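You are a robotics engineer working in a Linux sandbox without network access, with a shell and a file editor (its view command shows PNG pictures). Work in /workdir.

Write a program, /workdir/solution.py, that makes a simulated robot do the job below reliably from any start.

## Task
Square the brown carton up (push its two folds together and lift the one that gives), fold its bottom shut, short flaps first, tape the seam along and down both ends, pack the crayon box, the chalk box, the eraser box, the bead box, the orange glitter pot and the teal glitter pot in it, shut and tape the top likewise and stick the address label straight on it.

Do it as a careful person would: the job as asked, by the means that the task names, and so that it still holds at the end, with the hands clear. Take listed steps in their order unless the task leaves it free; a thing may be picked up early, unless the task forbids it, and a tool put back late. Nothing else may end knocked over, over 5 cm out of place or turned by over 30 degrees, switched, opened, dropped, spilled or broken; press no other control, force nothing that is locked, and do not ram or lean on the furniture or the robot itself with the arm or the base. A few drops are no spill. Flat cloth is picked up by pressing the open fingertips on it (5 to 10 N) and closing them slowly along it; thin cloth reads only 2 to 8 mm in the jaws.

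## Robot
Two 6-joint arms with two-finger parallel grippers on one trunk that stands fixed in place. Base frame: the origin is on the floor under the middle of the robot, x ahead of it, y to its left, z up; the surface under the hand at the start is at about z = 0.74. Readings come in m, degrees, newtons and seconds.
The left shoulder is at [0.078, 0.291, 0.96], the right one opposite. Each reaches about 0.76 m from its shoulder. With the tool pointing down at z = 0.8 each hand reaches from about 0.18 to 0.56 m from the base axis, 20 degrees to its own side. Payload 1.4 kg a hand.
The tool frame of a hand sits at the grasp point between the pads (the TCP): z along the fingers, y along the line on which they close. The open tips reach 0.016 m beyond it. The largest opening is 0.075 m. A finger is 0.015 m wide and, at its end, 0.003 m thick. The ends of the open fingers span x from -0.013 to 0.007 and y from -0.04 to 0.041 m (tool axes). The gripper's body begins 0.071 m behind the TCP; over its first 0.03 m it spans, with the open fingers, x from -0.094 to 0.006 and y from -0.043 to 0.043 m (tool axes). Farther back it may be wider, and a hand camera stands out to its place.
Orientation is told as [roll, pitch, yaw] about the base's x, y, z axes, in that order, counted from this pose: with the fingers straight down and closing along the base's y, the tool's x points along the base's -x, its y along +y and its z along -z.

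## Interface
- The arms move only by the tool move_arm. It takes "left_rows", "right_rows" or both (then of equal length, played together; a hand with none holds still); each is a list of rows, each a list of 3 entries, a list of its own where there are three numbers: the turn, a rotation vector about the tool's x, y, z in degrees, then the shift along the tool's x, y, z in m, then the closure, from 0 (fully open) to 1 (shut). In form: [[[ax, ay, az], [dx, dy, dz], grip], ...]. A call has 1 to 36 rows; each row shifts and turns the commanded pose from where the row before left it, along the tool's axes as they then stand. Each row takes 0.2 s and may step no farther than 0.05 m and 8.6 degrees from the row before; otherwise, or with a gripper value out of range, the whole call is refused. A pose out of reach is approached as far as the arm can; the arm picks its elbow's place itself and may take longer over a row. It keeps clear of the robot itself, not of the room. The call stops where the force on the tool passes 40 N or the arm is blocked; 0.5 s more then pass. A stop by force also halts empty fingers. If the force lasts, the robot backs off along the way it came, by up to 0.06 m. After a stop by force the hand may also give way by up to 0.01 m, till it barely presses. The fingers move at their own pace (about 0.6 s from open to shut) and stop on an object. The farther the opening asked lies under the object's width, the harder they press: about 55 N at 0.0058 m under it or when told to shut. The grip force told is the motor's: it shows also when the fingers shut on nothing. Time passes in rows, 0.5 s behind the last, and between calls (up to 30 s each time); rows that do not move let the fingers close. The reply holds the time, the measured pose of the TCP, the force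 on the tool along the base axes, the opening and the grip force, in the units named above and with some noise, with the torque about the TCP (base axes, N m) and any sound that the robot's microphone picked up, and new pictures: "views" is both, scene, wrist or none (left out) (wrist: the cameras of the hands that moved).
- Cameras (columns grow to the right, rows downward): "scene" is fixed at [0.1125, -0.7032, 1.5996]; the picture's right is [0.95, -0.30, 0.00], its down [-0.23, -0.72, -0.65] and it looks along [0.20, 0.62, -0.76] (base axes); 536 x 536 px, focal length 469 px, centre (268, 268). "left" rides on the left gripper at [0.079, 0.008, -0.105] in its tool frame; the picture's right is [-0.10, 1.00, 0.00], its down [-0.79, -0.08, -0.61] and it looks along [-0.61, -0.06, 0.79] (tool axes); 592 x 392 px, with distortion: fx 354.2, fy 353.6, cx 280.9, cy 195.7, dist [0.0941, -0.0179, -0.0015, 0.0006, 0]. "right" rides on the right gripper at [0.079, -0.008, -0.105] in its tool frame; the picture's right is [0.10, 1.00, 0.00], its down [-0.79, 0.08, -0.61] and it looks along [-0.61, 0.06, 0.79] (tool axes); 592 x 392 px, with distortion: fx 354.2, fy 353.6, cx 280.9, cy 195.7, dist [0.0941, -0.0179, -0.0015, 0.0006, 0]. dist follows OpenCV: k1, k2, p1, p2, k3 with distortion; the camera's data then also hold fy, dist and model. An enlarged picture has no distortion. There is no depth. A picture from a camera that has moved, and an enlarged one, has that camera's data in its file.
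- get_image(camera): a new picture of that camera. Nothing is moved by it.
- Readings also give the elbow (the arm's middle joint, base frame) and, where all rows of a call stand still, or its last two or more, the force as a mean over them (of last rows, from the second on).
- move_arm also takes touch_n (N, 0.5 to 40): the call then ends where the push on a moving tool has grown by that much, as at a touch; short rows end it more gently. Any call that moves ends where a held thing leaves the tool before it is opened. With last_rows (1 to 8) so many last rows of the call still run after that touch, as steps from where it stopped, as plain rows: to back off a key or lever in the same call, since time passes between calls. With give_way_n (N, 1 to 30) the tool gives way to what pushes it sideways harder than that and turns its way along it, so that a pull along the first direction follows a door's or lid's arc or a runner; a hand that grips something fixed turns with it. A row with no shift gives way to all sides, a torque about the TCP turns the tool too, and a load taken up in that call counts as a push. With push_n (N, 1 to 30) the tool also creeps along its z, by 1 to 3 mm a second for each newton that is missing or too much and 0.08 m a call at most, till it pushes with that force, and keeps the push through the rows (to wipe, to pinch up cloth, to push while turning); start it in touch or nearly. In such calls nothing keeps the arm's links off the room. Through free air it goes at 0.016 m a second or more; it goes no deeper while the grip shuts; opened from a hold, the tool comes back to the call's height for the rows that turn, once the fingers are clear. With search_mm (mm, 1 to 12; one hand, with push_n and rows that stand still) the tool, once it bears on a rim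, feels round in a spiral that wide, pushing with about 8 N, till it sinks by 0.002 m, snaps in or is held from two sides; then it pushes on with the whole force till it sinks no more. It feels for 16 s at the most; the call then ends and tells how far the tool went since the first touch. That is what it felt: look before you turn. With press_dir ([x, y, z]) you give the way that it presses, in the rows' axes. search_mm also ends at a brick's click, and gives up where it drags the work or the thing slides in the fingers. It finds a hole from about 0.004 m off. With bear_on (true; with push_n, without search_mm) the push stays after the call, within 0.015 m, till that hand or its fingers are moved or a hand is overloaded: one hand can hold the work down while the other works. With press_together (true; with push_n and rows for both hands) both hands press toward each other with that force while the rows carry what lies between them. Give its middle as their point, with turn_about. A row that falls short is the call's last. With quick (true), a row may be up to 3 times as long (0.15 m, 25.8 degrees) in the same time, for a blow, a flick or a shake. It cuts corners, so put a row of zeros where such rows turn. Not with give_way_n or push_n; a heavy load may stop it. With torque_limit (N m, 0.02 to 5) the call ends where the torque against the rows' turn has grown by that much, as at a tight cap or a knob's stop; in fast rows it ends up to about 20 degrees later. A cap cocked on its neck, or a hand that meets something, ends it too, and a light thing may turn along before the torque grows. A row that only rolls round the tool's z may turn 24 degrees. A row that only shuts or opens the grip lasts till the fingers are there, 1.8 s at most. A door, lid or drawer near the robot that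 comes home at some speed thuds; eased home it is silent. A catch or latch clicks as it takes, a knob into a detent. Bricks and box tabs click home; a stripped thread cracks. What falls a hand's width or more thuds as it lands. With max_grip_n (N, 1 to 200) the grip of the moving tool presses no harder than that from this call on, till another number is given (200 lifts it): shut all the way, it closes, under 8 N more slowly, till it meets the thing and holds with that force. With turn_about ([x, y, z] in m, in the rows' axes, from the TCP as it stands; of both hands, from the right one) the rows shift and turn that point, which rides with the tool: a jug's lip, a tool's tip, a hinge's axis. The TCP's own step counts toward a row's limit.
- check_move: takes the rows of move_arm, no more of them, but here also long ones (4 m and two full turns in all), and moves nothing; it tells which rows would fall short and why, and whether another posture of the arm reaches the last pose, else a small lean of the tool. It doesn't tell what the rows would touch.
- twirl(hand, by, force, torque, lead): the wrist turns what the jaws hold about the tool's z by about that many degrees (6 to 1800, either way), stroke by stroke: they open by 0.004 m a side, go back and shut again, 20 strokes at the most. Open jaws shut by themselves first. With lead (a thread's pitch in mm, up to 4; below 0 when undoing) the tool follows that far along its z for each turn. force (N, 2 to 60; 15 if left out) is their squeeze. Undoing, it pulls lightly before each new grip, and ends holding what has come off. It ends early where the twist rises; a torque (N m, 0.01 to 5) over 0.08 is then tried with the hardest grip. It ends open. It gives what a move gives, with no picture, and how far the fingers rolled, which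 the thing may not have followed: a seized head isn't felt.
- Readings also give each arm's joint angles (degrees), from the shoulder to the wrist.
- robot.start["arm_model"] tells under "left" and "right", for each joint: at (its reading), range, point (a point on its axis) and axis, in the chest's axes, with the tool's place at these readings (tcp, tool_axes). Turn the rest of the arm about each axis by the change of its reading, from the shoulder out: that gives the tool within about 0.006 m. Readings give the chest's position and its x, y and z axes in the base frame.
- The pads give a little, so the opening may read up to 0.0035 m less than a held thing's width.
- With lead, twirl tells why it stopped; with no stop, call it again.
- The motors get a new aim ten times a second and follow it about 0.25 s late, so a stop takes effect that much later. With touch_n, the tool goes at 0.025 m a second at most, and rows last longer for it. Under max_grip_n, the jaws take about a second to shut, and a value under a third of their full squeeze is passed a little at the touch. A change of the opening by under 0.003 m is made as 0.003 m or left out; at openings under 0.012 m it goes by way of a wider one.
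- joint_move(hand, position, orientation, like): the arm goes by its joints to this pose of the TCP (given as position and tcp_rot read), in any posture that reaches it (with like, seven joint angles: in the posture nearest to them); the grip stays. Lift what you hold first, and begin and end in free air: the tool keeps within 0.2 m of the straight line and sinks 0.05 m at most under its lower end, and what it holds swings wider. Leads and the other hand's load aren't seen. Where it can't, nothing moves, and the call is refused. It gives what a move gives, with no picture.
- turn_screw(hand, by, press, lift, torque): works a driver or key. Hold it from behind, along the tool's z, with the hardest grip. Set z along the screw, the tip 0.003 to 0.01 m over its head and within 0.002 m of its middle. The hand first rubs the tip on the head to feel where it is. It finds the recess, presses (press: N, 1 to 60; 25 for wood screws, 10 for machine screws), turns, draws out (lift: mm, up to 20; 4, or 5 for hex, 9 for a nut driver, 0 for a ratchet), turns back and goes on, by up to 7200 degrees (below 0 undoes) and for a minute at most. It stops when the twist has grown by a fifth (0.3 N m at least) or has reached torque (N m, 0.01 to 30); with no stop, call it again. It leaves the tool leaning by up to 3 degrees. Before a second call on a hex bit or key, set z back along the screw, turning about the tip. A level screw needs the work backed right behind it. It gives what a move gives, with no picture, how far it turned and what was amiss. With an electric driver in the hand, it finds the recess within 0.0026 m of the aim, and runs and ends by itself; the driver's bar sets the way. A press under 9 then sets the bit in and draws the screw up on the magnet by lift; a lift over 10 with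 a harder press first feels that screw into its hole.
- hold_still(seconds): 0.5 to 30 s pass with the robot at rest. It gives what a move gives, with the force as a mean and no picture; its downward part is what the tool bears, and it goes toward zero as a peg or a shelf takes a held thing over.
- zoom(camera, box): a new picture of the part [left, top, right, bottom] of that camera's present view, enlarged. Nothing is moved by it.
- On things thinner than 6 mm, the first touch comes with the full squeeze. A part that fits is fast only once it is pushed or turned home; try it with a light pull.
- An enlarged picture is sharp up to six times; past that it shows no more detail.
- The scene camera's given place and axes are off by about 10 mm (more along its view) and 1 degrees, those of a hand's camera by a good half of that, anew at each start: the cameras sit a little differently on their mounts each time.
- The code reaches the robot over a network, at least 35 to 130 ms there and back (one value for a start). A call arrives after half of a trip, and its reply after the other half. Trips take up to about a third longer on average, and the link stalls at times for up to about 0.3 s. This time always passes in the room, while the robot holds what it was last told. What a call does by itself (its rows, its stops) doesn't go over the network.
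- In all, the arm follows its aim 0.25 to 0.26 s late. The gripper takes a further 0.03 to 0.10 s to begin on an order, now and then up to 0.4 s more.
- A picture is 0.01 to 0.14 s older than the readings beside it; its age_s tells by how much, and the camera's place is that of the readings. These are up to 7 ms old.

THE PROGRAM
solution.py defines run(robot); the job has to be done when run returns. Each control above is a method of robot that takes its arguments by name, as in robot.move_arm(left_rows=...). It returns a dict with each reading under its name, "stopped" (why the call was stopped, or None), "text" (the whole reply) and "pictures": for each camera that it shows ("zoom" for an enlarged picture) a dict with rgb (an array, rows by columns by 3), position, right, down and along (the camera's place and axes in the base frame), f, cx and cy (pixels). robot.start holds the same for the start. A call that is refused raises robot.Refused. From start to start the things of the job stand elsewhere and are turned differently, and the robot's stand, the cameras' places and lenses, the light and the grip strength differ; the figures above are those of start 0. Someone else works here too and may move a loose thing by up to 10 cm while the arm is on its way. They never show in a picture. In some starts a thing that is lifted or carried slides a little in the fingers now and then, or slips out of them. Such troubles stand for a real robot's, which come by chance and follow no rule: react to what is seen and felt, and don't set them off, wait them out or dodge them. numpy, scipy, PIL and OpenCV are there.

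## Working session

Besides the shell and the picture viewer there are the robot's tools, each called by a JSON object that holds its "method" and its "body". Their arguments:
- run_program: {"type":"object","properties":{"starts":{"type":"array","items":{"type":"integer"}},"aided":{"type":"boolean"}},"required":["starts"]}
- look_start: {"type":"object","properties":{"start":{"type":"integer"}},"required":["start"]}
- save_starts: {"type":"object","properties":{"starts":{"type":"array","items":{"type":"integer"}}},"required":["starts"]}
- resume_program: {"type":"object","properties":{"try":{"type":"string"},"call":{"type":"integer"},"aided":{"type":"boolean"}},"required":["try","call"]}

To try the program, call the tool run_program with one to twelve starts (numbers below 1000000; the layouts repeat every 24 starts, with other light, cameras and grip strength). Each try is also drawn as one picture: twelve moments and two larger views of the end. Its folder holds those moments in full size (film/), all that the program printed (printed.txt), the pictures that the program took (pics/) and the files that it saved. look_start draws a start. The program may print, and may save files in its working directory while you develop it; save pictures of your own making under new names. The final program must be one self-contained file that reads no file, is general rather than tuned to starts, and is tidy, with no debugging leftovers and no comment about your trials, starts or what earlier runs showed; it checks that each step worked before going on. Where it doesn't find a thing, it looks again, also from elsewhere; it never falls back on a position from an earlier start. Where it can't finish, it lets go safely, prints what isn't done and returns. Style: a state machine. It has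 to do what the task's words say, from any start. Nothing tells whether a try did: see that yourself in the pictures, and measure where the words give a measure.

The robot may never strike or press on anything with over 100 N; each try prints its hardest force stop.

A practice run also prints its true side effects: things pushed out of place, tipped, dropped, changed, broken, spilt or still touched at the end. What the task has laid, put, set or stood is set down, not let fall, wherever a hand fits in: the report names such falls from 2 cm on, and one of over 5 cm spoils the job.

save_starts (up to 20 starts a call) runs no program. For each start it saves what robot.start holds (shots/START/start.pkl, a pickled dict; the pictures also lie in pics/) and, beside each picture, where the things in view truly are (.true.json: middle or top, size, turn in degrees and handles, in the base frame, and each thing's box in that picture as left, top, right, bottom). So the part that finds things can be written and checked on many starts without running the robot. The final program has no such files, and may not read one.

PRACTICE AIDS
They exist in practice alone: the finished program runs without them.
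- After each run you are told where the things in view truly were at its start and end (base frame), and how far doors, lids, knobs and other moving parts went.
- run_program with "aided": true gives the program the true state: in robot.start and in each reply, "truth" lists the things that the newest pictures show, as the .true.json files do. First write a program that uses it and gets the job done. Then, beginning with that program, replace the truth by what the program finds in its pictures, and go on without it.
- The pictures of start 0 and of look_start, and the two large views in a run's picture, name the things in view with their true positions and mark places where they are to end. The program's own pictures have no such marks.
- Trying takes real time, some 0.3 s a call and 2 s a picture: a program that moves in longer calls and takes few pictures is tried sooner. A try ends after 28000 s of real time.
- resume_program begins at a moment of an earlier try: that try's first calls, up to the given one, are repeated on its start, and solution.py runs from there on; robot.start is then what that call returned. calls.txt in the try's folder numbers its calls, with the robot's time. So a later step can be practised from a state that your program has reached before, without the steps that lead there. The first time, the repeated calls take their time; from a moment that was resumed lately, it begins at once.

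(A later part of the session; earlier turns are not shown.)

```bash
cd /workdir; for s in 242 254; do echo == $s; n=$(grep -a -n "== fold" runs/157_start$s/log.txt | sed -n 2p | cut -d: -f1); sed -n "$n,+32p" runs/157_start$s/log.txt | cut -c1-210; done
```

```text
== 242
== fold #697 t1276 wall 1648
  stance F (0.005, 15, -15) (19,17,18,19,18,15,15,16)
  stance N (0.0, 6, 0) (27,24,23,21,20,14,15,15)
  hold left L (-0.09, 60, -1) (26,25,23,22,22,9,12)
  hold left R (0.08, -56, 1) (39,34,30,25,14,26,30)
  attitude right (20,21,12,23,23,23,23,23,17,23,23,23,23,23,23,23,23,23,23,23,23) (20,35,-91)
#703 t1292 bear r (386,37,900) e(0,3,9) r(1,0,0) f(1,-2,-7) w0 F10 L(10,-9,10)
#704 t1293 bear r (401,26,894) e(1,2,10) r(1,0,0) f(1,-1,-7) w0 F10 L(10,-9,10)
#705 t1294 bear r (420,12,875) e(9,-2,3) r(0,-2,-1) f(-1,-1,-6) w0 F7 L(10,-9,10)
#706 t1295 bear r (423,-2,847) e(0,-1,-12) r(-1,-1,0) f(0,-3,-4) w0 F11 L(10,-9,10)
#707 t1296 bear r (419,-4,845) e(-8,0,-5) r(0,3,0) f(1,0,-7) w0 F9 L(-8,9,-10)
#708 t1297 bear r (420,-5,832) e(-9,1,-9) r(0,3,0) f(1,0,-8) w0 F10 L(-10,9,-10)
#709 near r (-75,-7,45) e(-7,-5,-9) r3 f(1,1,-8) w0 T(483,-45,787) -38  Fb:90 Rb:90 Rt:95 Kw:90 Rw:90 in (483,-46,748) 142.0
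   #714 carton (478,-44,788) -38 th90 (85,36,1,1) o0.81 c1.69 s0.79 |  Kb:90 Fb:90 Lb:90 Rb:90 Lt:22 Rt:97 Kw:90 Rw:90
#716 fork l (-73,72,42) e(0,-3,1) r1 f(3,0,-6) w35 | r (-64,-10,34) e(3,-8,-21) r4 f(1,1,-2) w0 T(483,-45,787) -38  Kb:90 Fb:90 Lb:90 Lt:22 Rt:109 Kw:90 Rw:90
#718 off l (-73,72,42) e(0,-3,1) r1 f(3,0,-6) w35 | r (-109,-3,85) e(0,-6,-11) r3 f(0,2,1) w0 T(483,-45,787) -38  Kb:90 Fb:90 Lb:90 Lt:22 Rt:109 Kw:90 Rw:90
#724 t1323 bear r (454,7,903) e(-20,11,24) r(0,3,1) f(6,0,-11) w0 F11 L(6,9,-10)
#725 t1324 bear r (445,14,882) e(-23,12,15) r(0,4,1) f(6,-1,-10) w0 F9 L(10,9,-10)
#726 t1325 bear r (441,14,858) e(-21,8,4) r(-1,4,1) f(5,-1,-9) w0 F8 L(10,9,-10)
#727 t1326 bear r (456,11,834) e(-5,0,-3) r(-2,0,0) f(1,-2,-4) w0 F11 L(10,-9,10)
#728 t1327 bear r (466,8,837) e(4,-2,5) r(-3,-2,0) f(1,-2,-2) w0 F11 L(10,-9,10)
#729 toe l (-76,84,42) e(-1,-4,0) r1 f(2,0,-6) w35 | r (-54,41,50) e(4,0,5) r3 f(2,-1,-2) w0 T(492,-55,787) -31  Kb:90 Fb:90 Rb:90 Lt:91 Rt:114 Kw:90 Rw:90 in (492,-55,748) 149.0
#731 foot l (-99,86,90) e(-1,-3,-3) r0 f(-7,1,4) w35 | r (-56,42,36) e(10,0,-8) r4 f(-1,0,-6) w0 T(492,-55,787) -31  Kb:90 Rb:90 Lt:105 Rt:103 Kw:90 Rw:90 in (492,-55,748) 149.0
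   #733 carton (487,-53,788) -31 th90 (90,90,1,1) o0.89 c1.71 s1.09 |  Kb:90 Rb:90 Lt:105 Rt:103 Kw:90 Rw:90 in (492,-55,748) 149.0
#736 t1340 bear l (427,29,860) e(-3,0,-2) r(-1,1,1) f(1,0,-3) w2 F9 L(10,-9,-10)
#737 t1341 bear l (425,24,850) e(-2,1,-1) r(0,0,1) f(2,-1,-3) w2 F8 L(10,-9,-10)
#738 68 l (-100,35,62) e(-3,0,-1) r1 f(2,0,-3) w2 | r (-28,28,128) e(-2,-1,-11) r2 f(1,0,3) w0 T(493,-56,787) -30  Kb:90 Fb:90 Rb:90 Kt:69 Lt:88 Rt:88 Kw:90 Rw:90 in (493,-56,748) 150.0
   #740 carton (487,-56,788) -30 th90 (90,90,1,59) o0.78 c1.64 s1.36 |  Kb:90 Rb:90 Kt:69 Lt:88 Rt:88 Kw:90 Rw:90 in (493,-56,748) 150.0
#745 t1360 pin r (541,-65,865) e(-13,-6,8) r(-1,2,0) f(4,2,-11) w0 F10 L(-2,9,-10)
#747 t1362 pin r (556,-58,859) e(-11,-5,2) r(-1,2,0) f(5,2,-12) w0 F15 L(10,9,-10)
#748 on l (-100,35,61) e(-2,0,-3) r2 f(2,0,-3) w2 | r (55,29,72) e(-7,-10,2) r3 f(3,4,-12) w0 T(493,-56,787) -30  Rb:90 Kt:71 Lt:88 Rt:89 Kw:90 Lw:90 Rw:90 in (494,-56,748) 150.0
#750 out l (-117,-11,79) e(-1,-4,-5) r1 f(-1,1,0) w20 | r (56,29,64) e(-7,-12,-6) r3 f(2,2,-9) w0 T(492,-61,787) -27  Lb:90 Kt:79 Lt:89 Rt:89 Kw:90 Lw:90 Rw:90 in (493,-62,748) 153.0
#751 t1366 flat l (383,-17,866) e(-2,-1,-5) r(0,0,0) f(0,1,0) w20 F5 L(-10,9,10) | r (555,-60,840) e(-13,-9,1) r(-2,3,0) f(4,2,-12) w0 F14 L(10,9,-10)
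== 254
== fold #697 t1242 wall 1564
  stance F (0.005, 15, -15) (19,16,18,20,20,17,17,18)
  stance N (0.0, 6, 0) (29,26,25,24,22,16,17,17)
  hold left L (-0.09, 60, -1) (22,27,26,24,25,9,12)
  hold left R (0.08, -56, 1) (43,38,33,28,17,29,32)
  attitude right (22,21,12,25,25,25,25,25,19,25,25,25,25,25,25,25,23,25,25,25,25) (20,35,-91)
#703 t1258 bear r (385,17,898) e(-2,-2,7) r(0,1,0) f(1,0,-8) w0 F11 L(16,-9,16)
#704 t1259 bear r (402,4,891) e(2,-4,7) r(0,1,-1) f(0,1,-9) w0 F9 L(16,-9,16)
#705 t1260 bear r (425,-13,858) e(13,-11,-15) r(-3,-2,-1) f(-2,1,-6) w0 F6 L(16,-9,16)
#706 t1261 bear r (427,-18,843) e(4,-2,-17) r(-2,0,0) f(0,-2,-5) w0 F9 L(16,-9,16)
#707 t1261 bear r (429,-18,835) e(1,2,-15) r(0,1,0) f(1,1,-7) w0 F8 L(-3,9,-10)
#708 t1262 bear r (429,-18,831) e(0,2,-11) r(1,1,0) f(1,1,-7) w0 F10 L(-10,9,-10)
#709 near r (-67,2,44) e(-2,2,-11) r2 f(0,1,-7) w0 T(481,-61,787) -37  Kb:90 Rb:90 Rt:91 Kw:92 Rw:88 in (483,-64,748) 142.0
   #714 carton (479,-59,788) -38 th90 (74,26,0,3) o0.80 c1.69 s0.67 |  Kb:90 Fb:90 Rt:92 Kw:92 Rw:88 in (483,-64,748) 142.0
#716 fork l (-72,79,43) e(-2,0,2) r0 f(7,0,-9) w35 | r (-60,-1,35) e(6,-3,-19) r3 f(0,0,-2) w0 T(481,-61,787) -37  Kb:90 Fb:90 Rt:108 Kw:92 Rw:88 in (483,-64,748) 142.0
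#718 off l (-72,79,43) e(-2,0,2) r1 f(6,0,-8) w35 | r (-104,5,89) e(3,-2,-8) r2 f(-1,2,0) w0 T(481,-61,787) -37  Kb:90 Fb:90 Rt:108 Kw:92 Rw:88 in (483,-64,748) 142.0
#721 t1286 bear r (477,-20,882) e(-3,2,-2) r(1,1,0) f(1,1,-5) w0 F7 L(-10,9,-10)
#722 t1287 bear r (469,-15,867) e(-1,0,-4) r(0,1,0) f(0,1,-5) w0 F6 L(-10,9,-10)
#723 t1288 bear r (467,-13,858) e(5,-3,3) r(0,-1,0) f(0,3,-8) w0 F6 L(10,9,-10)
#724 t1289 bear r (466,-10,834) e(4,-6,-2) r(-1,1,-1) f(0,2,-7) w0 F8 L(10,-9,10)
#725 t1290 bear r (466,-10,831) e(3,-5,-1) r(-1,0,-1) f(0,1,-6) w0 F9 L(10,-9,10)
#726 toe l (-73,79,42) e(-3,0,0) r0 f(6,0,-9) w35 | r (-43,32,44) e(6,-2,-1) r1 f(-1,1,-6) w0 T(480,-62,787) -38  Kb:90 Lt:101 Rt:110 Kw:92 Rw:88 in (483,-64,748) 142.0
#728 foot l (-94,78,92) e(-2,1,0) r0 f(-2,-1,0) w35 | r (-43,33,34) e(13,-2,-9) r2 f(-2,2,-6) w0 T(480,-62,787) -38  Kb:90 Lt:110 Rt:99 Kw:92 Rw:88 in (483,-64,748) 142.0
   #730 carton (479,-59,788) -38 th90 (90,90,0,3) o0.91 c1.78 s0.93 |  Kb:90 Lt:110 Rt:99 Kw:92 Rw:88 in (483,-64,748) 142.0
#733 t1302 bear l (429,33,861) e(-4,4,-1) r(-1,1,0) f(-2,1,-3) w2 F9 L(10,5,-10)
#734 t1304 bear l (426,28,850) e(-3,4,0) r(-1,1,0) f(-1,0,-3) w2 F9 L(10,-9,-10)
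#735 68 l (-97,36,63) e(-5,1,0) r1 f(-1,0,-3) w2 | r (-20,29,132) e(2,-1,-7) r1 f(0,0,2) w0 T(481,-61,787) -38  Kb:90 Kt:69 Lt:88 Rt:89 Kw:92 Rw:88 in (484,-63,748) 141.0
   #737 carton (479,-60,788) -38 th90 (90,90,0,62) o0.85 c1.74 s1.18 |  Kb:90 Kt:69 Lt:88 Rt:89 Kw:92 Rw:88 in (484,-63,748) 141.0
#741 t1320 pin r (539,-75,857) e(-6,-2,0) r(0,1,0) f(3,3,-12) w0 F12 L(18,9,-10)
#743 t1322 pin r (544,-73,856) e(-7,-3,-1) r(-1,2,0) f(4,3,-13) w0 F13 L(18,9,-10)
#744 on l (-98,37,62) e(-4,2,-2) r2 f(0,0,-4) w2 | r (57,29,69) e(-4,-7,-1) r2 f(1,5,-13) w0 T(482,-61,787) -38  Kt:71 Lt:88 Rt:89 Kw:92 Lw:88 Rw:88 in (484,-63,748) 141.0
#746 out l (-115,10,79) e(-2,1,-5) r2 f(-3,0,1) w20 | r (58,30,57) e(-5,-8,-13) r3 f(1,3,-9) w0 T(478,-71,787) -30  Lb:90 Kt:83 Lt:89 Rt:90 Kw:92 Lw:88 Rw:88 in (480,-73,748) 149.0
#747 t1326 flat l (383,-3,866) e(-1,4,-5) r(1,1,0) f(-2,1,1) w20 F5 L(-10,9,10) | r (543,-75,837) e(-10,-7,-2) r(-1,3,0) f(4,3,-13) w0 F15 L(18,9,-10)
```

```bash
cd /workdir; cat src/g2_flaps.py
```

```text
# ---------------------------------------------------------------- folding flaps
#
# The empty carton is so light that a push from the side tips or drags it. So a flap is either pinched
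# and turned, or pressed from above with the slanted edge of the shut fingers (the claw).

Key = namedtuple("Key", "angle lean width radius centred aside", defaults=(False, 0.0))
TOE, BALL, ARCH, HEEL = vec((-.0105, 0, .016), (-.025, 0, -.012), (-.064, 0, -.043), (-.091, 0, -.052))
SPAN = .07, -62, 1
STANCES = [(y / 1000, skew, swing) for y in range(-20, 21, 5) for skew in range(0, 25, 3) for swing in range(-15, 11, 5)]


def astride(carton, side, hold, key):
    """The tool pose whose outer fingertip lies on a flap at the key's angle, or whose jaws are centred on it.

    A hold is the place along the hinge, the hand's skew along the hinge and which way round it is."""
    along, skew, flip = hold
    R = carton.flap_frame(side, 1, key.lean).R
    point = carton.flap_frame(side, 1, key.angle) @ vec(-SKIN, along + key.aside, key.radius)
    return tip_at(point + R[:, 0] * (SKIN if key.centred else max(key.width / 2, SKIN)),
                  R @ axes(vec(0, sin(skew), -cos(skew)), y=flip * X))


def holds(low, high):
    return [(along / 100, skew, flip) for along in range(low, high + 1) for skew in range(-64, 65, 4) for flip in (1, -1)]


def clear_of(angle, width=.045):
    return Key(angle, angle, width, .09, True)


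def pinch_keys(start, *angles, radius=.045):
    return [clear_of(start), Key(start, start, .045, radius, True)] + [Key(a, a, 0, radius) for a in angles]


def best_hold(body, hand, side, keys, cartons, options, partners=(None,)):
    """The hold with the most room for all keys, and its poses. The last carton and partner go on to the end."""
    cartons, partners = (list(given) + [given[-1]] * len(keys) for given in (cartons, partners))
    rooms = np.transpose([body.ease(hand, stack([astride(carton, side, hold, key) for hold in options]),
                                    [TABLE_TOP] + carton.flaps_up(side), width=key.width, partner=partner)
                          for key, carton, partner in zip(keys, cartons, partners)])
    best = np.argmin(crowding(rooms) + [.2 * abs(skew) + 200 * abs(along) for along, skew, _ in options])
    log("  hold", hand, "NFRL"[side], options[best], ints(rooms[best]))
    return options[best], [astride(carton, side, options[best], key) for key, carton in zip(keys, cartons)]


def claw(carton, side, stance, angle, radius, part, tilt):
    """The tool pose that lays a part of the claw on a short flap, the toe toward the near end."""
    y, skew, swing = stance
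    point = carton.flap_frame(side, 1, angle) @ vec(-SKIN, 0, radius) + y * carton.pose.R[:, 1]
    skew = skew + 170 * max(point[2] - carton.hinge(side).p[2], 0) + .25 * (40 - tilt)
    R = carton.pose.R @ rot(Z, swing) @ rot(X, skew) @ pointing(180, tilt, 180)
    return Pose(point - R @ part, R)


def far_keys(start, *ends):
    return ([(start, FLAP + .02, ARCH, 40)] + [(a, FLAP, ARCH, 40) for a in np.linspace(start, max(68, start + 6), 4)]
            + [(angle, radius, HEEL, 40) for angle, radius in ends])


def near_keys(start):
    return ([(start, FLAP + .02, BALL, 30)] + [(a, FLAP, BALL, 30) for a in np.linspace(start, max(45, start + 6), 4)]
            + [(max(62, start + 12), .05, TOE, 30), (74, .052, TOE, 27), (83, .052, TOE, 24)])


def best_stance(body, carton, side, keys, obstacles, liking=lambda stance: 0):
    ways = [[claw(carton, side, stance, *key) for key in keys] for stance in STANCES]
    rooms = body.ease("right", stack([pose for way in ways for pose in way]), obstacles, width=0).reshape(len(ways), -1)
    best = np.argmin(crowding(rooms) + [liking(o) + .5 * o[1] + .3 * abs(o[2]) for o in STANCES])
    log("  stance", "NF"[side], STANCES[best], ints(rooms[best]))
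    return STANCES[best], ways[best]


def press_flap(body, carton, side, keys, way):
    """Lead the claw from above a short flap down onto it, mostly downward so that the table holds the carton."""
    def force(angle, radius, part, _):
        lean = np.interp(angle, (60, 92), (13, 5)) if part is TOE else np.clip(90 - angle, 0, 15)
        size = (.003 * angle + .06) / radius if part is TOE else min(3 / sin(max(angle, 0) + lean), 7)
        return size * (sin(lean) * carton.hinge(side).R[:, 0] - cos(lean) * Z)

    body.right.presses_at = (BALL + 2 * TOE) / 3 if side == NEAR else ARCH
    body.approach("right", way[0], 1, 0)
    body.move(right=way[1], speed=.06)
    body.bear("right", [(pose, force(*key)) for pose, key in zip(way[2:], keys[2:])], vec(.15, .15, 1))


def lean_far_flap(body, carton, shapes=()):
    """Pinch the far flap and lean it in.

    With shapes, the left hand pinches the left flap, and both hands first lead the tube through these."""
    count, cartons = len(shapes), [carton, carton, *shapes]
    keys = pinch_keys(carton.upper[FAR], *[0] * count, 25, 55) + [Key(28, 28, .045, .045, True), clear_of(28)]
    _, right = best_hold(body, "right", FAR, keys, cartons, holds(-4, 4))
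    body.approach("right", right[0], closure(.045), 0)
    body.move(right=[right[1], 1, 1, 1, 1], speed=.08)
    if shapes:
        partners = body.right.angles(stack([right[1], *right[1:]]))
        keys = pinch_keys(carton.upper[LEFT], *[0] * (count + 3), radius=.057) + [clear_of(0)]
        _, left = best_hold(body, "left", LEFT, keys, cartons, holds(-9, -5), partners)
        body.approach("left", left[0], closure(.045), 0)
        body.move(left=[left[1], 1, 1, 1, 1], speed=.08); dbg("both")
        body.move(left[2:2 + count], right[2:2 + count], speed=.06, spin=20); dbg("squared")
    body.move(right=[(right[-4], -1.5 * Z), right[-3], (right[-2], FREE)] + [closure(.045)] * 3 + [right[-1]], speed=.08, spin=30)
    if shapes:
        body.move(left=[closure(.045)] * 3 + [left[-1]], speed=.08)


def truing_shapes(carton, goal):
    """The tube on its way to the goal: sheared beyond square, the more the more it has sprung back, and then square."""
    beyond = np.clip(90 + 2.2 * (90 - carton.corner), 60, 126)
    opening = [goal._replace(pose=carton.pose.toward(goal.pose, part), corner=carton.corner + part * (90 - carton.corner))
               for part in (1 / 3, 2 / 3)]
    return opening + [goal._replace(pose=goal.pose.turned(rot(Z, .7 * (90 - corner)), goal.pose.p), corner=corner)
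                      for corner in (90, (90 + beyond) / 2, beyond, (90 + beyond) / 2, 90)]


def crease_far_flap(body, carton):
    """Bend the far flap so far in that it stays between the long ones and keeps the tube square."""
    keys = far_keys(carton.upper[FAR], (90, .05), (108, .05))
    stance, way = best_stance(body, carton, FAR, keys, carton.flaps_up(FAR))
    press_flap(body, carton, FAR, keys, way)
    body.move(right=[(claw(carton, FAR, stance, 75, .05, HEEL, 40), FREE), way[2], way[0]], speed=.1)


def spanning(carton, start):
    """Poses and forces of open jaws that press the right flap down from this angle and end on both long flaps."""
    keys = (start - 10, .06, 0), (start + 8, .06, 2), (start / 2 + 45, .058, 4), (78, .054, 4), (90, .05, 4)
    return [(astride(carton, RIGHT, SPAN, Key(angle, 0, .07, radius)), force * carton.flap_frame(RIGHT, 1, angle).R[:, 0])
            for angle, radius, force in keys]


def hold_shut(body, eyes, carton):
    """Press the right flap down and hold both long flaps with the left hand's open jaws."""
    for _ in range(3):
        body.approach("left", spanning(carton, 30)[0][0].shifted(.025 * Z), closure(.07), 0)
        carton = eyes.glance(carton, "left", bend=(0, 0, 10, 0))
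        if carton.upper[RIGHT] < 15:
            break
        way = spanning(carton, np.clip(carton.upper[RIGHT], 20, 45))
        body.move(left=[*way, -14 * Z], speed=.06); dbg("both")
        if norm(body.left.lag) < .02 and body.left.lag[2] < .012:
            body.things["carton"] = carton._replace(upper=SHUT)
            return body.things["carton"]
        body.move(left=[(pose, FREE) for pose, _ in way[::-2]] + [way[0][0].shifted(.025 * Z)], speed=.1)
    raise Trouble("the last flap does not go down")


class Folding:
    """The plan for shutting the upper flaps, and its steps."""

    def __init__(self, body, eyes, carton):
        self.body, self.eyes, self.carton = body, eyes, carton
        shorts_down, one_down = self.shut(NEAR, FAR), self.shut(NEAR, FAR, LEFT)
        longs = [carton.flap(LEFT), carton.flap(RIGHT)]
        self.foot_keys = far_keys(min(carton.upper[FAR], 56), (90, .046), (96, .045), (97, .052))
        stance, self.foot = best_stance(body, carton, FAR, self.foot_keys, longs, lambda o: 4000 * o[0] - 2 * o[2])
        self.lift = [claw(carton, FAR, stance, *key, 40)
                     for key in ((80, .05, HEEL), (45, FLAP, ARCH), (25, FLAP + .035, ARCH))]
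        self.toe_keys = near_keys(min(carton.upper[NEAR], 50))
        _, self.toe = best_stance(body, carton, NEAR, self.toe_keys, longs, lambda o: 4000 * o[0])
        q = body.right.angles(stack([self.toe[-1], self.foot[-1], self.lift[-1]]))

        start = min(carton.upper[LEFT], 52)
        pinned, away = (75, Key(75, 75, .02, .05, True, -.035)) if carton.lower == OPEN else (69, clear_of(69, .02))
        keys = pinch_keys(start, *np.maximum((15, 33, 52, pinned), start)) + [away]
        hold, self.turn = best_hold(body, "left", LEFT, keys, [shorts_down], holds(-9, -7), q[[0, 1, 1, 1, 2]])
        self.fork = [astride(carton, LEFT, (along,) + hold[1:], Key(0, 0, .035, radius, True))
                     for along, radius in ((-.078, .05), (-.07, .012), (-.068, -.006))]

        start = min(carton.upper[RIGHT], 45)
        keys = pinch_keys(start, *np.maximum((20, 45, 68), start)) + [Key(38, 38, .03, .045, True), clear_of(38)]
        _, self.lean = best_hold(body, "left", RIGHT, keys, [one_down], [(.08, skew, 1) for skew in (-64, -60, -56)])
        span, body.right.presses_at = [pose for pose, _ in spanning(carton, 30)], TIP
        partners = body.left.angles(stack([*self.turn[5:], *self.lean[::2], span[0].shifted(.025 * Z), span[0], span[-1]]))
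        pin = [carton.on_flap(LEFT, angle, radius, .06) for angle, radius in ((pinned, .051), (90, .044))]
        R = body.attitude("right", [pin[0] + .03 * Z, *pin], [carton.flap(RIGHT, 1, angle) for angle in (0, 20, 40, 52, 64)],
                          [[carton.flap(LEFT, 1, angle)] for angle in (pinned - 9, pinned - 5, 90)], partners, 30, -13 * Z)
        self.pin, self.pinned = [tip_at(point, R) for point in pin], pinned

    def shut(self, *sides):
        return self.carton.folded(sides, 90)

    def follow(self, guess, **doubt):
        """See where the carton has slid to, and take the plan along."""
        pose = self.eyes.glance(guess, "left", **doubt).pose
        shift, self.carton = pose @ self.carton.pose.inverse(), self.carton._replace(pose=pose)
        for poses in (self.foot, self.lift, self.turn, self.fork, self.lean, self.pin):
            poses[:] = [shift @ pose for pose in poses]

    def short_flaps(self):
        """The right claw folds the near flap, a left finger takes it over, and the claw then stands on both."""
        body = self.body
        press_flap(body, self.carton, NEAR, self.toe_keys, self.toe); dbg("near")
        body.things["carton"] = self.shut(NEAR)
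        body.approach("left", self.turn[0], closure(.035), 0)
        self.follow(self.shut(NEAR), bend=(10, 0, 0, 4))
        body.move([self.fork[0], (self.fork[1], -1 * Z), (self.fork[2], -5 * Z)], speed=.06); dbg("fork")
        body.move(right=[(self.toe[-2].shifted(.012 * Z), FREE), self.toe[3]], speed=.1); dbg("off")
        press_flap(body, self.carton, FAR, self.foot_keys[:-1], self.foot[:-1]); dbg("toe")
        body.right.presses_at = (TOE + HEEL) / 2
        body.move((self.turn[1], FREE), (self.foot[-1], -5 * Z), speed=.08); dbg("foot")
        if body.right.lag[2] > .014:
            raise Trouble("the short flaps do not go down")
        self.follow(self.shut(NEAR, FAR), bend=(0, 0, 0, 4))

    def set_pin(self):
        """Press a right fingertip on the left flap, anew if the soft arm strays; give the shift that makes up for that."""
        body, trim = self.body, np.zeros(3)
        body.right.presses_at = TIP
        body.approach("right", self.pin[0].shifted(.03 * Z), 1, 0)
        for again in (True, True, False):
            body.move(right=(self.pin[0].shifted(trim), -6 * Z), speed=.06); arms("pin", ["right"])
            astray = (body.right.tip - self.pin[0] @ TIP) * vec(1, 1, 0)
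            if abs(astray @ self.carton.pose.R[:, 1]) < .005 or not again:
                return trim
            trim = trim - astray
            body.move(right=(self.pin[0].shifted(trim + .025 * Z), FREE), speed=.08)

    def left_flap(self):
        """The left hand turns the left flap over the short ones, and a right fingertip pins it."""
        body, footed = self.body, self.body.right.force.any()
        if not footed:
            body.approach("left", self.turn[0], closure(.035), 0)
        body.move(left=[self.turn[1], 1, 1, 1, 1, self.turn[2], (self.turn[3], -4 * Z)], speed=.05, spin=25)
        if not body.left.pinching:
            raise Trouble("the left flap is not between the jaws")
        if footed:
            body.move(right=[(pose, FREE) for pose in self.lift], speed=.08, spin=25)
        body.bear("left", [(pose, -6 * Z) for pose in self.turn[4:6]], vec(.5, .5, 1)); dbg("68")
        if norm(body.left.lag) > .018 or not body.left.pinching:
            raise Trouble("the left flap does not turn")
        self.follow(self.shut(NEAR, FAR).folded([LEFT], self.pinned), bend=(0, 0, 0, 4))
        trim = self.set_pin(); dbg("on")
        body.move(left=[(closure(.02), FREE)] * 2 + [self.turn[6], drawn_back(self.turn[6], .02)], speed=.08); dbg("out")
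        body.move(right=(self.pin[1].shifted(trim), -6 * Z), speed=.04); arms("flat")
        body.move(right=-13 * Z); dbg("pinned")
        body.things["carton"] = self.shut(NEAR, FAR, LEFT)
        if abs(body.right.lag[2]) > .012:
            raise Trouble("the left flap does not go down")

    def right_flap(self):
        """The left hand leans the right flap in, presses it down and holds both long flaps with its open jaws."""
        body, lean = self.body, self.lean
        body.approach("left", lean[0].shifted(.015 * Z), closure(.045), 0)
        self.follow(self.shut(NEAR, FAR, LEFT), bend=(0, 0, 5, 0))
        if norm(body.right.tip - self.pin[1] @ TIP) > .028:
            raise Trouble("the left flap has slipped from under the finger")
        body.move(left=[*lean[:2], 1, 1, 1, 1, *lean[2:6], *[closure(.045)] * 3, lean[6]], speed=.08, spin=30); dbg("leaned")
        body.things["carton"] = self.shut(NEAR, FAR, LEFT).folded([RIGHT], 32)
        carton = hold_shut(body, self.eyes, body.things["carton"])
        body.move(right=[FREE, body.right.aimed.shifted(.04 * Z)], speed=.1)
        return carton
```

```bash
cd /workdir; for s in 242 254; do echo == $s; n=$(grep -a -n "== fold" runs/157_start$s/log.txt | sed -n 2p | cut -d: -f1); sed -n "$((n+33)),+8p" runs/157_start$s/log.txt | cut -c1-330; done; grep -a -h "attitude right" -B0 runs/157_start*/log.txt | awk '{print $NF}' | sort | uniq -c; for f in runs/157_start*/log.txt; do echo $f $(grep -a "attitude right (.*,.*,.*,.*,.*,.*,.*,.*,.*,.*,.*,.*,.*,.*,.*,.*,.*,.*,.*,.*" $f | awk '{print $NF}' ) $(grep -a -c "meet the" $f); done
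```

```text
== 242
#753 pinned l (-118,-10,79) e(-2,-2,-5) r1 f(-1,1,0) w20 | r (55,30,54) e(-8,-13,3) r3 f(3,3,-19) w0 T(492,-62,787) -27  Lb:90 Kt:90 Lt:90 Rt:90 Kw:90 Lw:90 Rw:90 in (493,-62,748) 153.0
   #757 carton (487,-60,788) -27 th90 (90,90,0,90) o0.78 c1.53 s0.67 |  Kb:90 Lb:90 Kt:90 Lt:90 Rt:90 Kw:90 Lw:90 in (493,-62,748) 153.0
  #758 t1380 move_arm !!  left hand out of reach, approached as far as the arm can: row 1 (row 1: the arm would meet the other arm; short by 0.01 m and 2.0 degrees)
#758 t1380 trouble l (380,-80,939) e(0,0,0) r(0,0,0) f(0,0,0) w45 F5 L(0,0,0) | r (555,-59,841) e(-13,-8,2) r(-2,2,0) f(4,2,-19) w0 F18 L(10,9,-10)
   #759 trouble T(492,-61,787) -27  Kb:90 Lb:90 Kt:90 Lt:90 Rt:90 Kw:90 Lw:90 in (493,-62,748) 153.0
TROUBLE fold left hand out of reach, approached as far as the arm can: row 1 (row 1: the arm would meet the other @fold:3162>right_flap:1774>move:723>play:674
  #761 t1382 move_arm !!  right hand out of reach, approached as far as the arm can: row 1 (row 1: the arm would meet the other arm; short by 0.014 m and 2.0 degrees)
#761 t1382 trouble l (380,-80,939) e(0,0,0) r(0,0,0) f(0,0,0) w45 F5 L(0,0,1) | r (552,-61,835) e(0,0,0) r(0,0,0) f(0,0,0) w0 F18 L(0,0,0)
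   #762 trouble T(492,-61,787) -27  Kb:90 Lb:90 Kt:90 Lt:90 Rt:90 Kw:90 Lw:90 in (493,-62,748) 153.0
== 254
#749 pinned l (-116,11,79) e(-3,2,-5) r2 f(-3,0,1) w20 | r (58,31,51) e(-5,-9,-1) r3 f(2,4,-20) w0 T(478,-71,787) -30  Lb:90 Kt:90 Lt:90 Rt:90 Kw:92 Lw:88 Rw:88 in (480,-73,748) 149.0
   #753 carton (476,-70,788) -30 th90 (90,90,3,90) o0.85 c1.65 s0.59 |  Kb:90 Lb:90 Kt:90 Lt:90 Kw:92 Lw:88 in (480,-73,748) 149.0
  #754 t1339 move_arm !!  left hand out of reach, approached as far as the arm can: row 2 (row 2: the arm would meet the other arm; short by 0.01 m and 3.0 degrees)
#754 t1339 trouble l (368,-90,929) e(0,0,0) r(0,0,0) f(0,0,0) w45 F6 L(0,0,0) | r (543,-74,837) e(-9,-5,-1) r(-1,2,0) f(3,3,-19) w0 F20 L(18,9,-10)
   #755 trouble T(477,-72,787) -30  Kb:90 Lb:90 Kt:90 Lt:90 Kw:92 Lw:88 in (480,-73,748) 149.0
TROUBLE fold left hand out of reach, approached as far as the arm can: row 2 (row 2: the arm would meet the other @fold:3162>right_flap:1774>move:723>play:674
== review #763 t1358 wall 1751
   #772 carton (475,-70,788) -30 th93 (86,90,1,52) o0.90 c1.82 s2.90 |  Rb:90 Kt:52 Lt:86 Rt:89 Kw:92 Rw:88 in (480,-73,748) 149.0
== centre #772 t1380 wall 1771
      1 (16,13,-98)
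     22 (20,35,-91)
      1 (21,0,-98)
      2 (31,26,-91)
      1 (37,64,-67)
      2 (38,14,-91)
      2 (55,20,-81)
      6 (7,40,-91)
     36 --
runs/157_start240/log.txt (20,35,-91) (7,40,-91) 0
runs/157_start242/log.txt (20,35,-91) (20,35,-91) (20,35,-91) 8
runs/157_start245/log.txt (20,35,-91) (7,40,-91) 0
runs/157_start246/log.txt (38,14,-91) (20,35,-91) 0
runs/157_start247/log.txt (20,35,-91) (7,40,-91) 0
runs/157_start252/log.txt (20,35,-91) (7,40,-91) 0
runs/157_start254/log.txt (20,35,-91) (20,35,-91) (20,35,-91) 5
runs/157_start255/log.txt (20,35,-91) (7,40,-91) 0
runs/157_start258/log.txt (20,35,-91) (20,35,-91) 0
runs/157_start260/log.txt (20,35,-91) (20,35,-91) 0
runs/157_start262/log.txt (20,35,-91) (31,26,-91) (7,40,-91) 0
runs/157_start263/log.txt (20,35,-91) (20,35,-91) 0
```

```bash
cd /workdir; grep -n "def claim" -A16 src/b_arm.py; cd dev; cat > t226.py <<'EOF'
from data import *
from off import _unpack
lib.log=lambda *a: None
for r in sorted(glob.glob('/workdir/runs/157_start*')):
  L=open(r+'/log.txt',errors='ignore').read().split('\n')
  for i,l in enumerate(L):
    if ' pinned ' in l and 'carton' in L[i+1]:
        n=int(L[i+1].split()[0][1:]); cam,d=load(r+'/d%04d_fold0.pkl'%n); C=_unpack(d['found']); b=BODY
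        for h,(q,e,w) in d['q'].items(): a=b.arms[h]; a.q=a.aim=q; a.errors=e; a.width=w
        b.right.force=-13*Z; b.right.presses_at=TIP
        C=C._replace(corner=90.).folded([NEAR,FAR,LEFT],90)
        keys=pinch_keys(0,20,45,68)+[Key(38,38,.03,.045,True),clear_of(38)]
        def rooms(hold,partner): return [b.ease('left',stack([astride(C,RIGHT,hold,k)]),[TABLE_TOP]+C.flaps_up(RIGHT),width=k.width,partner=partner)[0] for k in keys]
        opts=[(a,s,1) for a in (.08,.09,.095) for s in (-76,-72,-68,-64,-60,-56)]
        R=[rooms(o,b.right.q) for o in opts]; k=np.argmin(crowding(np.array(R)))
        span=[p for p,_ in spanning(C,30)]
        print(r[-3:],n,round(C.pose.yaw),ints(rooms((.08,-56,1),b.right.q)),opts[k],ints(R[k]),'span',ints(b.ease('left',stack([span[0].shifted(.025*Z),span[0],span[-1]]),partner=b.right.q,width=.07)),'FAIL' if 'meet' in L[i+2] else '')
EOF
python3 t226.py
```

```text
242:    def claim(self, q, middles, radii, force):
243-        """The arm's balls as the other arm must shun them. The robot also guards the links where they are told to be."""
244-        radii = radii + ELBOW_ROOM * (np.arange(len(radii)) < 6)
245-        if not force.any():
246-            return middles, radii
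247-        told = self.balls(q + self.bias_for(q, force))[0]
248-        return np.concatenate([middles, told[:, :LINKS]], 1), np.r_[radii, radii[:LINKS]]
240 359 -42 (24,32,30,25,20,26,31) (0.08, -56, 1) (24,32,30,25,20,26,31) span (27,30,22) 
240 825 -33 (14,14,23,21,7,23,24) (0.08, -56, 1) (14,14,23,21,7,23,24) span (32,29,23) 
242 273 -34 (-4,24,41,31,25,34,32) (0.09, -64, 1) (19,37,30,22,17,24,28) span (19,29,32) 
242 757 -27 (-9,3,36,28,10,30,31) (0.095, -60, 1) (7,20,31,22,2,24,24) span (12,24,31) FAIL
242 843 -22 (-41,-18,26,30,9,33,32) (0.08, -76, 1) (12,32,31,13,-6,18,23) span (3,17,36) FAIL
245 259 -36 (-4,22,44,42,37,44,36) (0.08, -72, 1) (26,38,33,29,20,30,33) span (19,31,41) 
245 868 -33 (15,27,35,28,17,29,31) (0.09, -56, 1) (19,33,32,25,15,27,29) span (34,34,29) 
246 325 -34 (6,27,28,11,27,12,19) (0.08, -64, 1) (20,40,35,26,19,27,27) span (4,12,15) 
246 768 -34 (12,36,31,24,8,25,26) (0.09, -56, 1) (19,37,29,21,6,23,26) span (17,26,25) 
247 336 -41 (15,41,37,32,26,33,32) (0.08, -68, 1) (34,27,24,21,19,22,27) span (26,30,29) 
247 814 -34 (28,39,32,26,15,28,30) (0.08, -56, 1) (28,39,32,26,15,28,30) span (34,32,27) 
252 321 -37 (5,32,39,31,26,33,35) (0.08, -64, 1) (19,35,30,24,20,25,30) span (25,32,30) 
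252 906 -37 (35,34,28,24,14,25,28) (0.08, -56, 1) (35,34,28,24,14,25,28) span (30,28,23) 
254 273 -36 (-7,19,40,36,31,38,30) (0.095, -64, 1) (22,37,32,25,21,27,31) span (17,26,36) 
254 753 -30 (5,24,37,28,12,30,31) (0.095, -56, 1) (13,28,33,24,9,26,27) span (13,25,30) FAIL
254 813 -26 (-20,0,29,29,11,31,30) (0.08, -68, 1) (10,32,31,22,-1,25,24) span (6,20,33) FAIL
255 270 -38 (11,37,40,33,28,35,33) (0.08, -68, 1) (33,31,27,22,19,23,28) span (25,30,31) 
255 769 -40 (40,35,32,29,21,29,33) (0.08, -56, 1) (40,35,32,29,21,29,33) span (33,31,27) 
258 292 -32 (-10,18,40,32,25,34,33) (0.095, -64, 1) (19,38,30,22,16,24,28) span (13,26,33) 
258 775 -30 (3,29,33,25,12,27,28) (0.095, -56, 1) (13,27,30,21,9,23,25) span (10,22,27) 
260 277 -38 (-1,23,41,34,29,36,34) (0.08, -68, 1) (21,33,29,23,18,25,29) span (22,30,33) 
260 729 -41 (26,35,31,29,20,29,34) (0.08, -56, 1) (26,35,31,29,20,29,34) span (33,30,27) 
262 338 -35 (0,26,40,32,26,34,36) (0.08, -68, 1) (23,34,29,22,18,24,27) span (21,32,32) 
262 446 -35 (-11,21,29,30,24,31,29) (0.095, -64, 1) (17,26,27,20,15,22,26) span (6,16,30) 
262 966 -35 (23,38,35,30,18,31,33) (0.08, -56, 1) (23,38,35,30,18,31,33) span (36,35,30) 
263 298 -35 (-6,24,37,33,27,35,26) (0.095, -64, 1) (21,35,29,22,18,24,28) span (13,23,33) 
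263 785 -36 (17,38,32,27,18,28,31) (0.08, -56, 1) (17,38,32,27,18,28,31) span (21,29,27) 
```

```bash
cd /workdir; sed -n 95,135p src/b_arm.py; grep -n "def balls" -A16 src/b_arm.py; cd dev; cat > t227.py <<'EOF'
from data import *
from off import _unpack
lib.log=lambda *a: None
for r in sorted(glob.glob('/workdir/runs/157_start*')):
  L=open(r+'/log.txt',errors='ignore').read().split('\n')
  for i,l in enumerate(L):
    if ' pinned ' in l and 'carton' in L[i+1]:
        n=int(L[i+1].split()[0][1:]); cam,d=load(r+'/d%04d_fold0.pkl'%n); C=_unpack(d['found']); b=BODY
        for h,(q,e,w) in d['q'].items(): a=b.arms[h]; a.q=a.aim=q; a.errors=e; a.width=w
        b.right.force=-13*Z; b.right.presses_at=TIP
        C=C._replace(corner=90.).folded([NEAR,FAR,LEFT],90)
        keys=pinch_keys(0,20,45,68)
        P=[astride(C,RIGHT,(.08,-56,1),k) for k in keys[:2]]
        ql=b.left.angles(stack([P[0].shifted(.015*Z),P[0],P[0].toward(P[1],.5),P[1]]))
        out=[]
        for q in (b.right.q,b.right.q+b.right.bias_for(b.right.q,-13*Z)):
            m,rad=b.right.balls(q[None]); ml,rl=b.left.balls(ql,.045)
            D=np.linalg.norm(ml[:,:,None]-m[0],axis=-1)-rl[:,None]-rad
            k=np.unravel_index(D.argmin(),D.shape); out.append('%s l%d r%d links %.0f'%(ints(1000*D.min((1,2))),k[1],k[2],1000*D[:,:LINKS,:LINKS].min()))
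        print(r[-3:],n,round(C.pose.yaw),out,'FAIL' if 'meet' in L[i+2] else '')
EOF
python3 t227.py
```

```text
def foot_error(hand, errors):
    foot, tilt = vec(.06, .3 * SIDE[hand], .919), from_rotvec(errors[9:12])
    return Pose(foot - tilt @ foot + errors[6:9], tilt)


def joint_errors(hand, q, errors):
    return errors[:6] + np.pad(errors[12:16] * chain(hand, q)[3], ((0, 0), (1, 1)))


def true_chain(hand, q, errors):
    """Where the tool and the links really are at these motor angles."""
    p, R, links, _ = chain(hand, q + joint_errors(hand, q, errors))
    foot = foot_error(hand, errors)
    return foot @ p, foot.R @ R, foot @ links


def read_pose(reply, hand):
    turn = Rotation.from_euler("xyz", reply[hand + "_tcp_rot"], degrees=True).as_matrix()
    return Pose(np.array(reply[hand + "_position"], float), turn @ DOWN)


def pointing(toward, tilt, roll=0.0):
    """Tool axes: straight down, then tilted so that the fingers point toward a heading, then rolled."""
    return rot(Z, toward) @ rot(Y, -tilt) @ DOWN @ rot(Z, roll)


def tip_at(point, R):
    """The tool pose that puts the middle between the fingertips at a point."""
    return Pose(np.asarray(point, float) - R @ TIP, R)


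def drawn_back(pose, distance):
    return pose.shifted(-distance * pose.R[:, 2])


def closure(width):
    return float(np.clip(1 - width / WIDEST, 0, 1))


class Arm:
    """One arm: its calibration, its last readings and what it was last told."""
231:    def balls(self, q, width=None):
232-        """Middles (rows by balls by 3) and radii of balls that cover the arm and its load."""
233-        p, R, links = true_chain(self.hand, q, self.errors)
234-        finger = FINGER_BALLS + vec(0, (self.width if width is None else width) / 2, 0, 0)
235-        tool = np.vstack([finger, finger * vec(1, -1, 1, 1), PALM_BALLS, self.load])
236-        spots = [(0, 1, .5, .05), (0, 1, .8, .05), (1, 2, .3, .06), (2, 3, .25, .04), (2, 3, .5, .04),
237-                 (2, 3, .75, .04), (2, 3, 1, .045), (3, 4, 1, .038), (4, 5, 1, .04)]
238-        along = np.stack([links[:, a] + part * (links[:, b] - links[:, a]) for a, b, part, _ in spots], 1)
239-        middles = np.concatenate([along, p[:, None] + np.einsum("nij,kj->nki", R, tool[:, :3])], 1)
240-        return middles, np.r_[[spot[3] for spot in spots], tool[:, 3]]
241-
242-    def claim(self, q, middles, radii, force):
243-        """The arm's balls as the other arm must shun them. The robot also guards the links where they are told to be."""
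244-        radii = radii + ELBOW_ROOM * (np.arange(len(radii)) < 6)
245-        if not force.any():
246-            return middles, radii
247-        told = self.balls(q + self.bias_for(q, force))[0]
240 359 -42 ['(56,56,60,65) l9 r35 links 102', '(56,54,45,42) l9 r35 links 102'] 
240 825 -33 ['(65,70,79,90) l8 r2 links 65', '(57,60,66,68) l8 r2 links 57'] 
242 273 -34 ['(42,52,61,66) l26 r4 links 72', '(28,34,43,41) l26 r4 links 72'] 
242 757 -27 ['(37,39,46,56) l8 r2 links 37', '(22,29,33,36) l26 r4 links 28'] FAIL
242 843 -22 ['(5,11,23,37) l8 r2 links 5', '(-7,-3,7,20) l8 r2 links -7'] FAIL
245 259 -36 ['(41,51,65,70) l26 r4 links 76', '(29,34,45,44) l26 r4 links 74'] 
245 868 -33 ['(61,63,68,76) l8 r2 links 61', '(46,53,59,65) l33 r2 links 56'] 
246 325 -34 ['(52,59,71,70) l26 r4 links 89', '(42,44,53,53) l26 r4 links 88'] 
246 768 -34 ['(53,52,57,61) l9 r35 links 69', '(39,42,31,28) l9 r35 links 67'] 
247 336 -41 ['(58,58,62,67) l9 r35 links 96', '(48,53,45,41) l9 r35 links 97'] 
247 814 -34 ['(72,75,81,90) l8 r2 links 72', '(59,66,64,65) l33 r2 links 66'] 
252 321 -37 ['(50,60,65,70) l26 r4 links 82', '(37,43,47,44) l26 r4 links 82'] 
252 906 -37 ['(80,83,87,90) l26 r4 links 86', '(66,69,65,66) l9 r35 links 79'] 
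254 273 -36 ['(40,49,60,64) l26 r4 links 74', '(27,31,42,39) l26 r4 links 75'] 
254 753 -30 ['(52,57,65,68) l8 r2 links 52', '(32,43,36,33) l26 r4 links 41'] FAIL
254 813 -26 ['(26,31,42,55) l8 r2 links 26', '(15,18,26,36) l8 r2 links 15'] FAIL
255 270 -38 ['(58,59,63,68) l26 r4 links 91', '(44,49,43,40) l9 r35 links 92'] 
255 769 -40 ['(82,84,88,91) l9 r35 links 105', '(73,69,65,66) l9 r35 links 99'] 
258 292 -32 ['(36,46,63,68) l26 r4 links 66', '(23,28,40,44) l26 r4 links 64'] 
258 775 -30 ['(53,55,59,63) l33 r4 links 56', '(30,41,32,28) l9 r35 links 48'] 
260 277 -38 ['(45,54,64,68) l26 r4 links 81', '(33,37,47,44) l26 r4 links 83'] 
260 729 -41 ['(74,84,96,98) l26 r4 links 97', '(58,64,74,73) l26 r4 links 94'] 
262 338 -35 ['(45,55,66,70) l26 r4 links 79', '(33,38,48,44) l26 r4 links 78'] 
262 446 -35 ['(37,48,65,72) l26 r4 links 63', '(20,27,42,50) l26 r4 links 65'] 
262 966 -35 ['(70,76,80,87) l33 r2 links 74', '(55,61,64,65) l33 r2 links 69'] 
263 298 -35 ['(42,53,57,60) l26 r4 links 69', '(25,32,37,34) l26 r4 links 71'] 
263 785 -36 ['(58,58,62,66) l9 r35 links 80', '(46,47,36,32) l9 r35 links 78'] 
```

```bash
cd /workdir; grep -n "ELBOW_ROOM" src/*.py | head -3; cat > /tmp/e6.py <<'EOF'
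exec(open('dev/ed.py').read())
sub('b_arm','radii = radii + ELBOW_ROOM * (np.arange(len(radii)) < 6)','radii = radii + np.pad(ELBOW_ROOM, (0, len(radii) - len(ELBOW_ROOM)))')
EOF
python3 /tmp/e6.py; cat > dev/t228.py <<'EOF'
from data import *
from off import _unpack
import lib
lib.ELBOW_ROOM=vec(.02,.02,.03,.02,.02,.02)
job=load_job('157_start254/ck_0697'); b=job.body; C=job.carton._replace(corner=90.)
lib.log=lambda *a: None
F=Folding(b,job.eyes,C)
pin=[p@TIP for p in F.pin]
rooms=b.rooms('right',[pin[0]+.03*Z,*pin],[C.flap(RIGHT,1,a) for a in (0,20,40,52,64)],[[C.flap(LEFT,1,a)] for a in (60,64,90)])
ok=np.where(rooms.min(0)>5)[0]
keys=pinch_keys(0,20,45,68)+[Key(38,38,.03,.045,True),clear_of(38)]
b.right.force=-13*Z
res=[]
for k in ok:
    R=ATTITUDES[k]
    if -R[2,2]<cos(40): continue
    q=b.right.angles(tip_at(pin[1],R)); row=[]
    for turn in (0,6,12):
        D=C._replace(pose=C.pose.turned(rot(Z,turn),pin[1])).folded([NEAR,FAR,LEFT],90)
        best=-99
        for hold in [(a,s,1) for a in (.08,.095) for s in (-68,-62,-56)]:
            P=[astride(D,RIGHT,hold,kk) for kk in keys]; P.append(P[0].shifted(.015*Z))
            best=max(best,b.ease('left',stack(P),partner=q,width=.045).min())
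        sp=[p for p,_ in spanning(D,30)]
        row+=[best,b.ease('left',stack([sp[0].shifted(.025*Z),sp[0],sp[-1]]),partner=q,width=.07).min()]
    res.append((min(row[4],row[5],rooms[:,k].min()),ints(100*R[:,2]),ints(100*R[:,0]),ints(rooms[:,k]),ints(row)))
res.sort(reverse=True)
for r in res[:12]: print(round(r[0]),*r[1:])
print(ints(100*F.pin[0].R[:,2]),ints(100*F.pin[0].R[:,0]))
EOF
cat src/*.py > tmp/lib.py; cd dev; python3 t228.py
```

```text
src/b_arm.py:23:ELBOW_ROOM = .018
src/b_arm.py:244:        radii = radii + ELBOW_ROOM * (np.arange(len(radii)) < 6)
4 (29,51,-81) (-78,-36,-51) (22,18,7) (17,28,12,29,4,33)
3 (29,51,-81) (-40,-70,-59) (24,20,7) (17,28,12,29,3,21)
3 (10,58,-81) (-14,-80,-59) (16,16,10) (17,28,12,29,3,33)
1 (20,35,-91) (-87,50,0) (14,16,8) (17,28,12,26,1,18)
1 (31,26,-91) (-91,37,-20) (18,20,12) (14,4,10,3,1,3)
0 (10,58,-81) (-61,-60,-51) (10,14,8) (17,28,10,29,0,33)
0 (45,38,-81) (-62,-52,-59) (28,18,6) (14,28,10,14,1,0)
0 (10,58,-81) (-92,-25,-29) (7,11,6) (17,28,10,29,0,33)
-1 (20,35,-91) (52,-83,-20) (22,21,12) (14,19,6,11,-1,0)
-4 (-10,58,-81) (61,-60,-51) (7,7,6) (17,28,10,29,-4,33)
-4 (20,7,-98) (-34,94,0) (12,15,8) (17,27,9,29,-4,27)
-4 (7,40,-91) (36,-87,-35) (13,16,17) (17,28,5,29,-4,20)
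(20,35,-91) (52,-83,-20)
```

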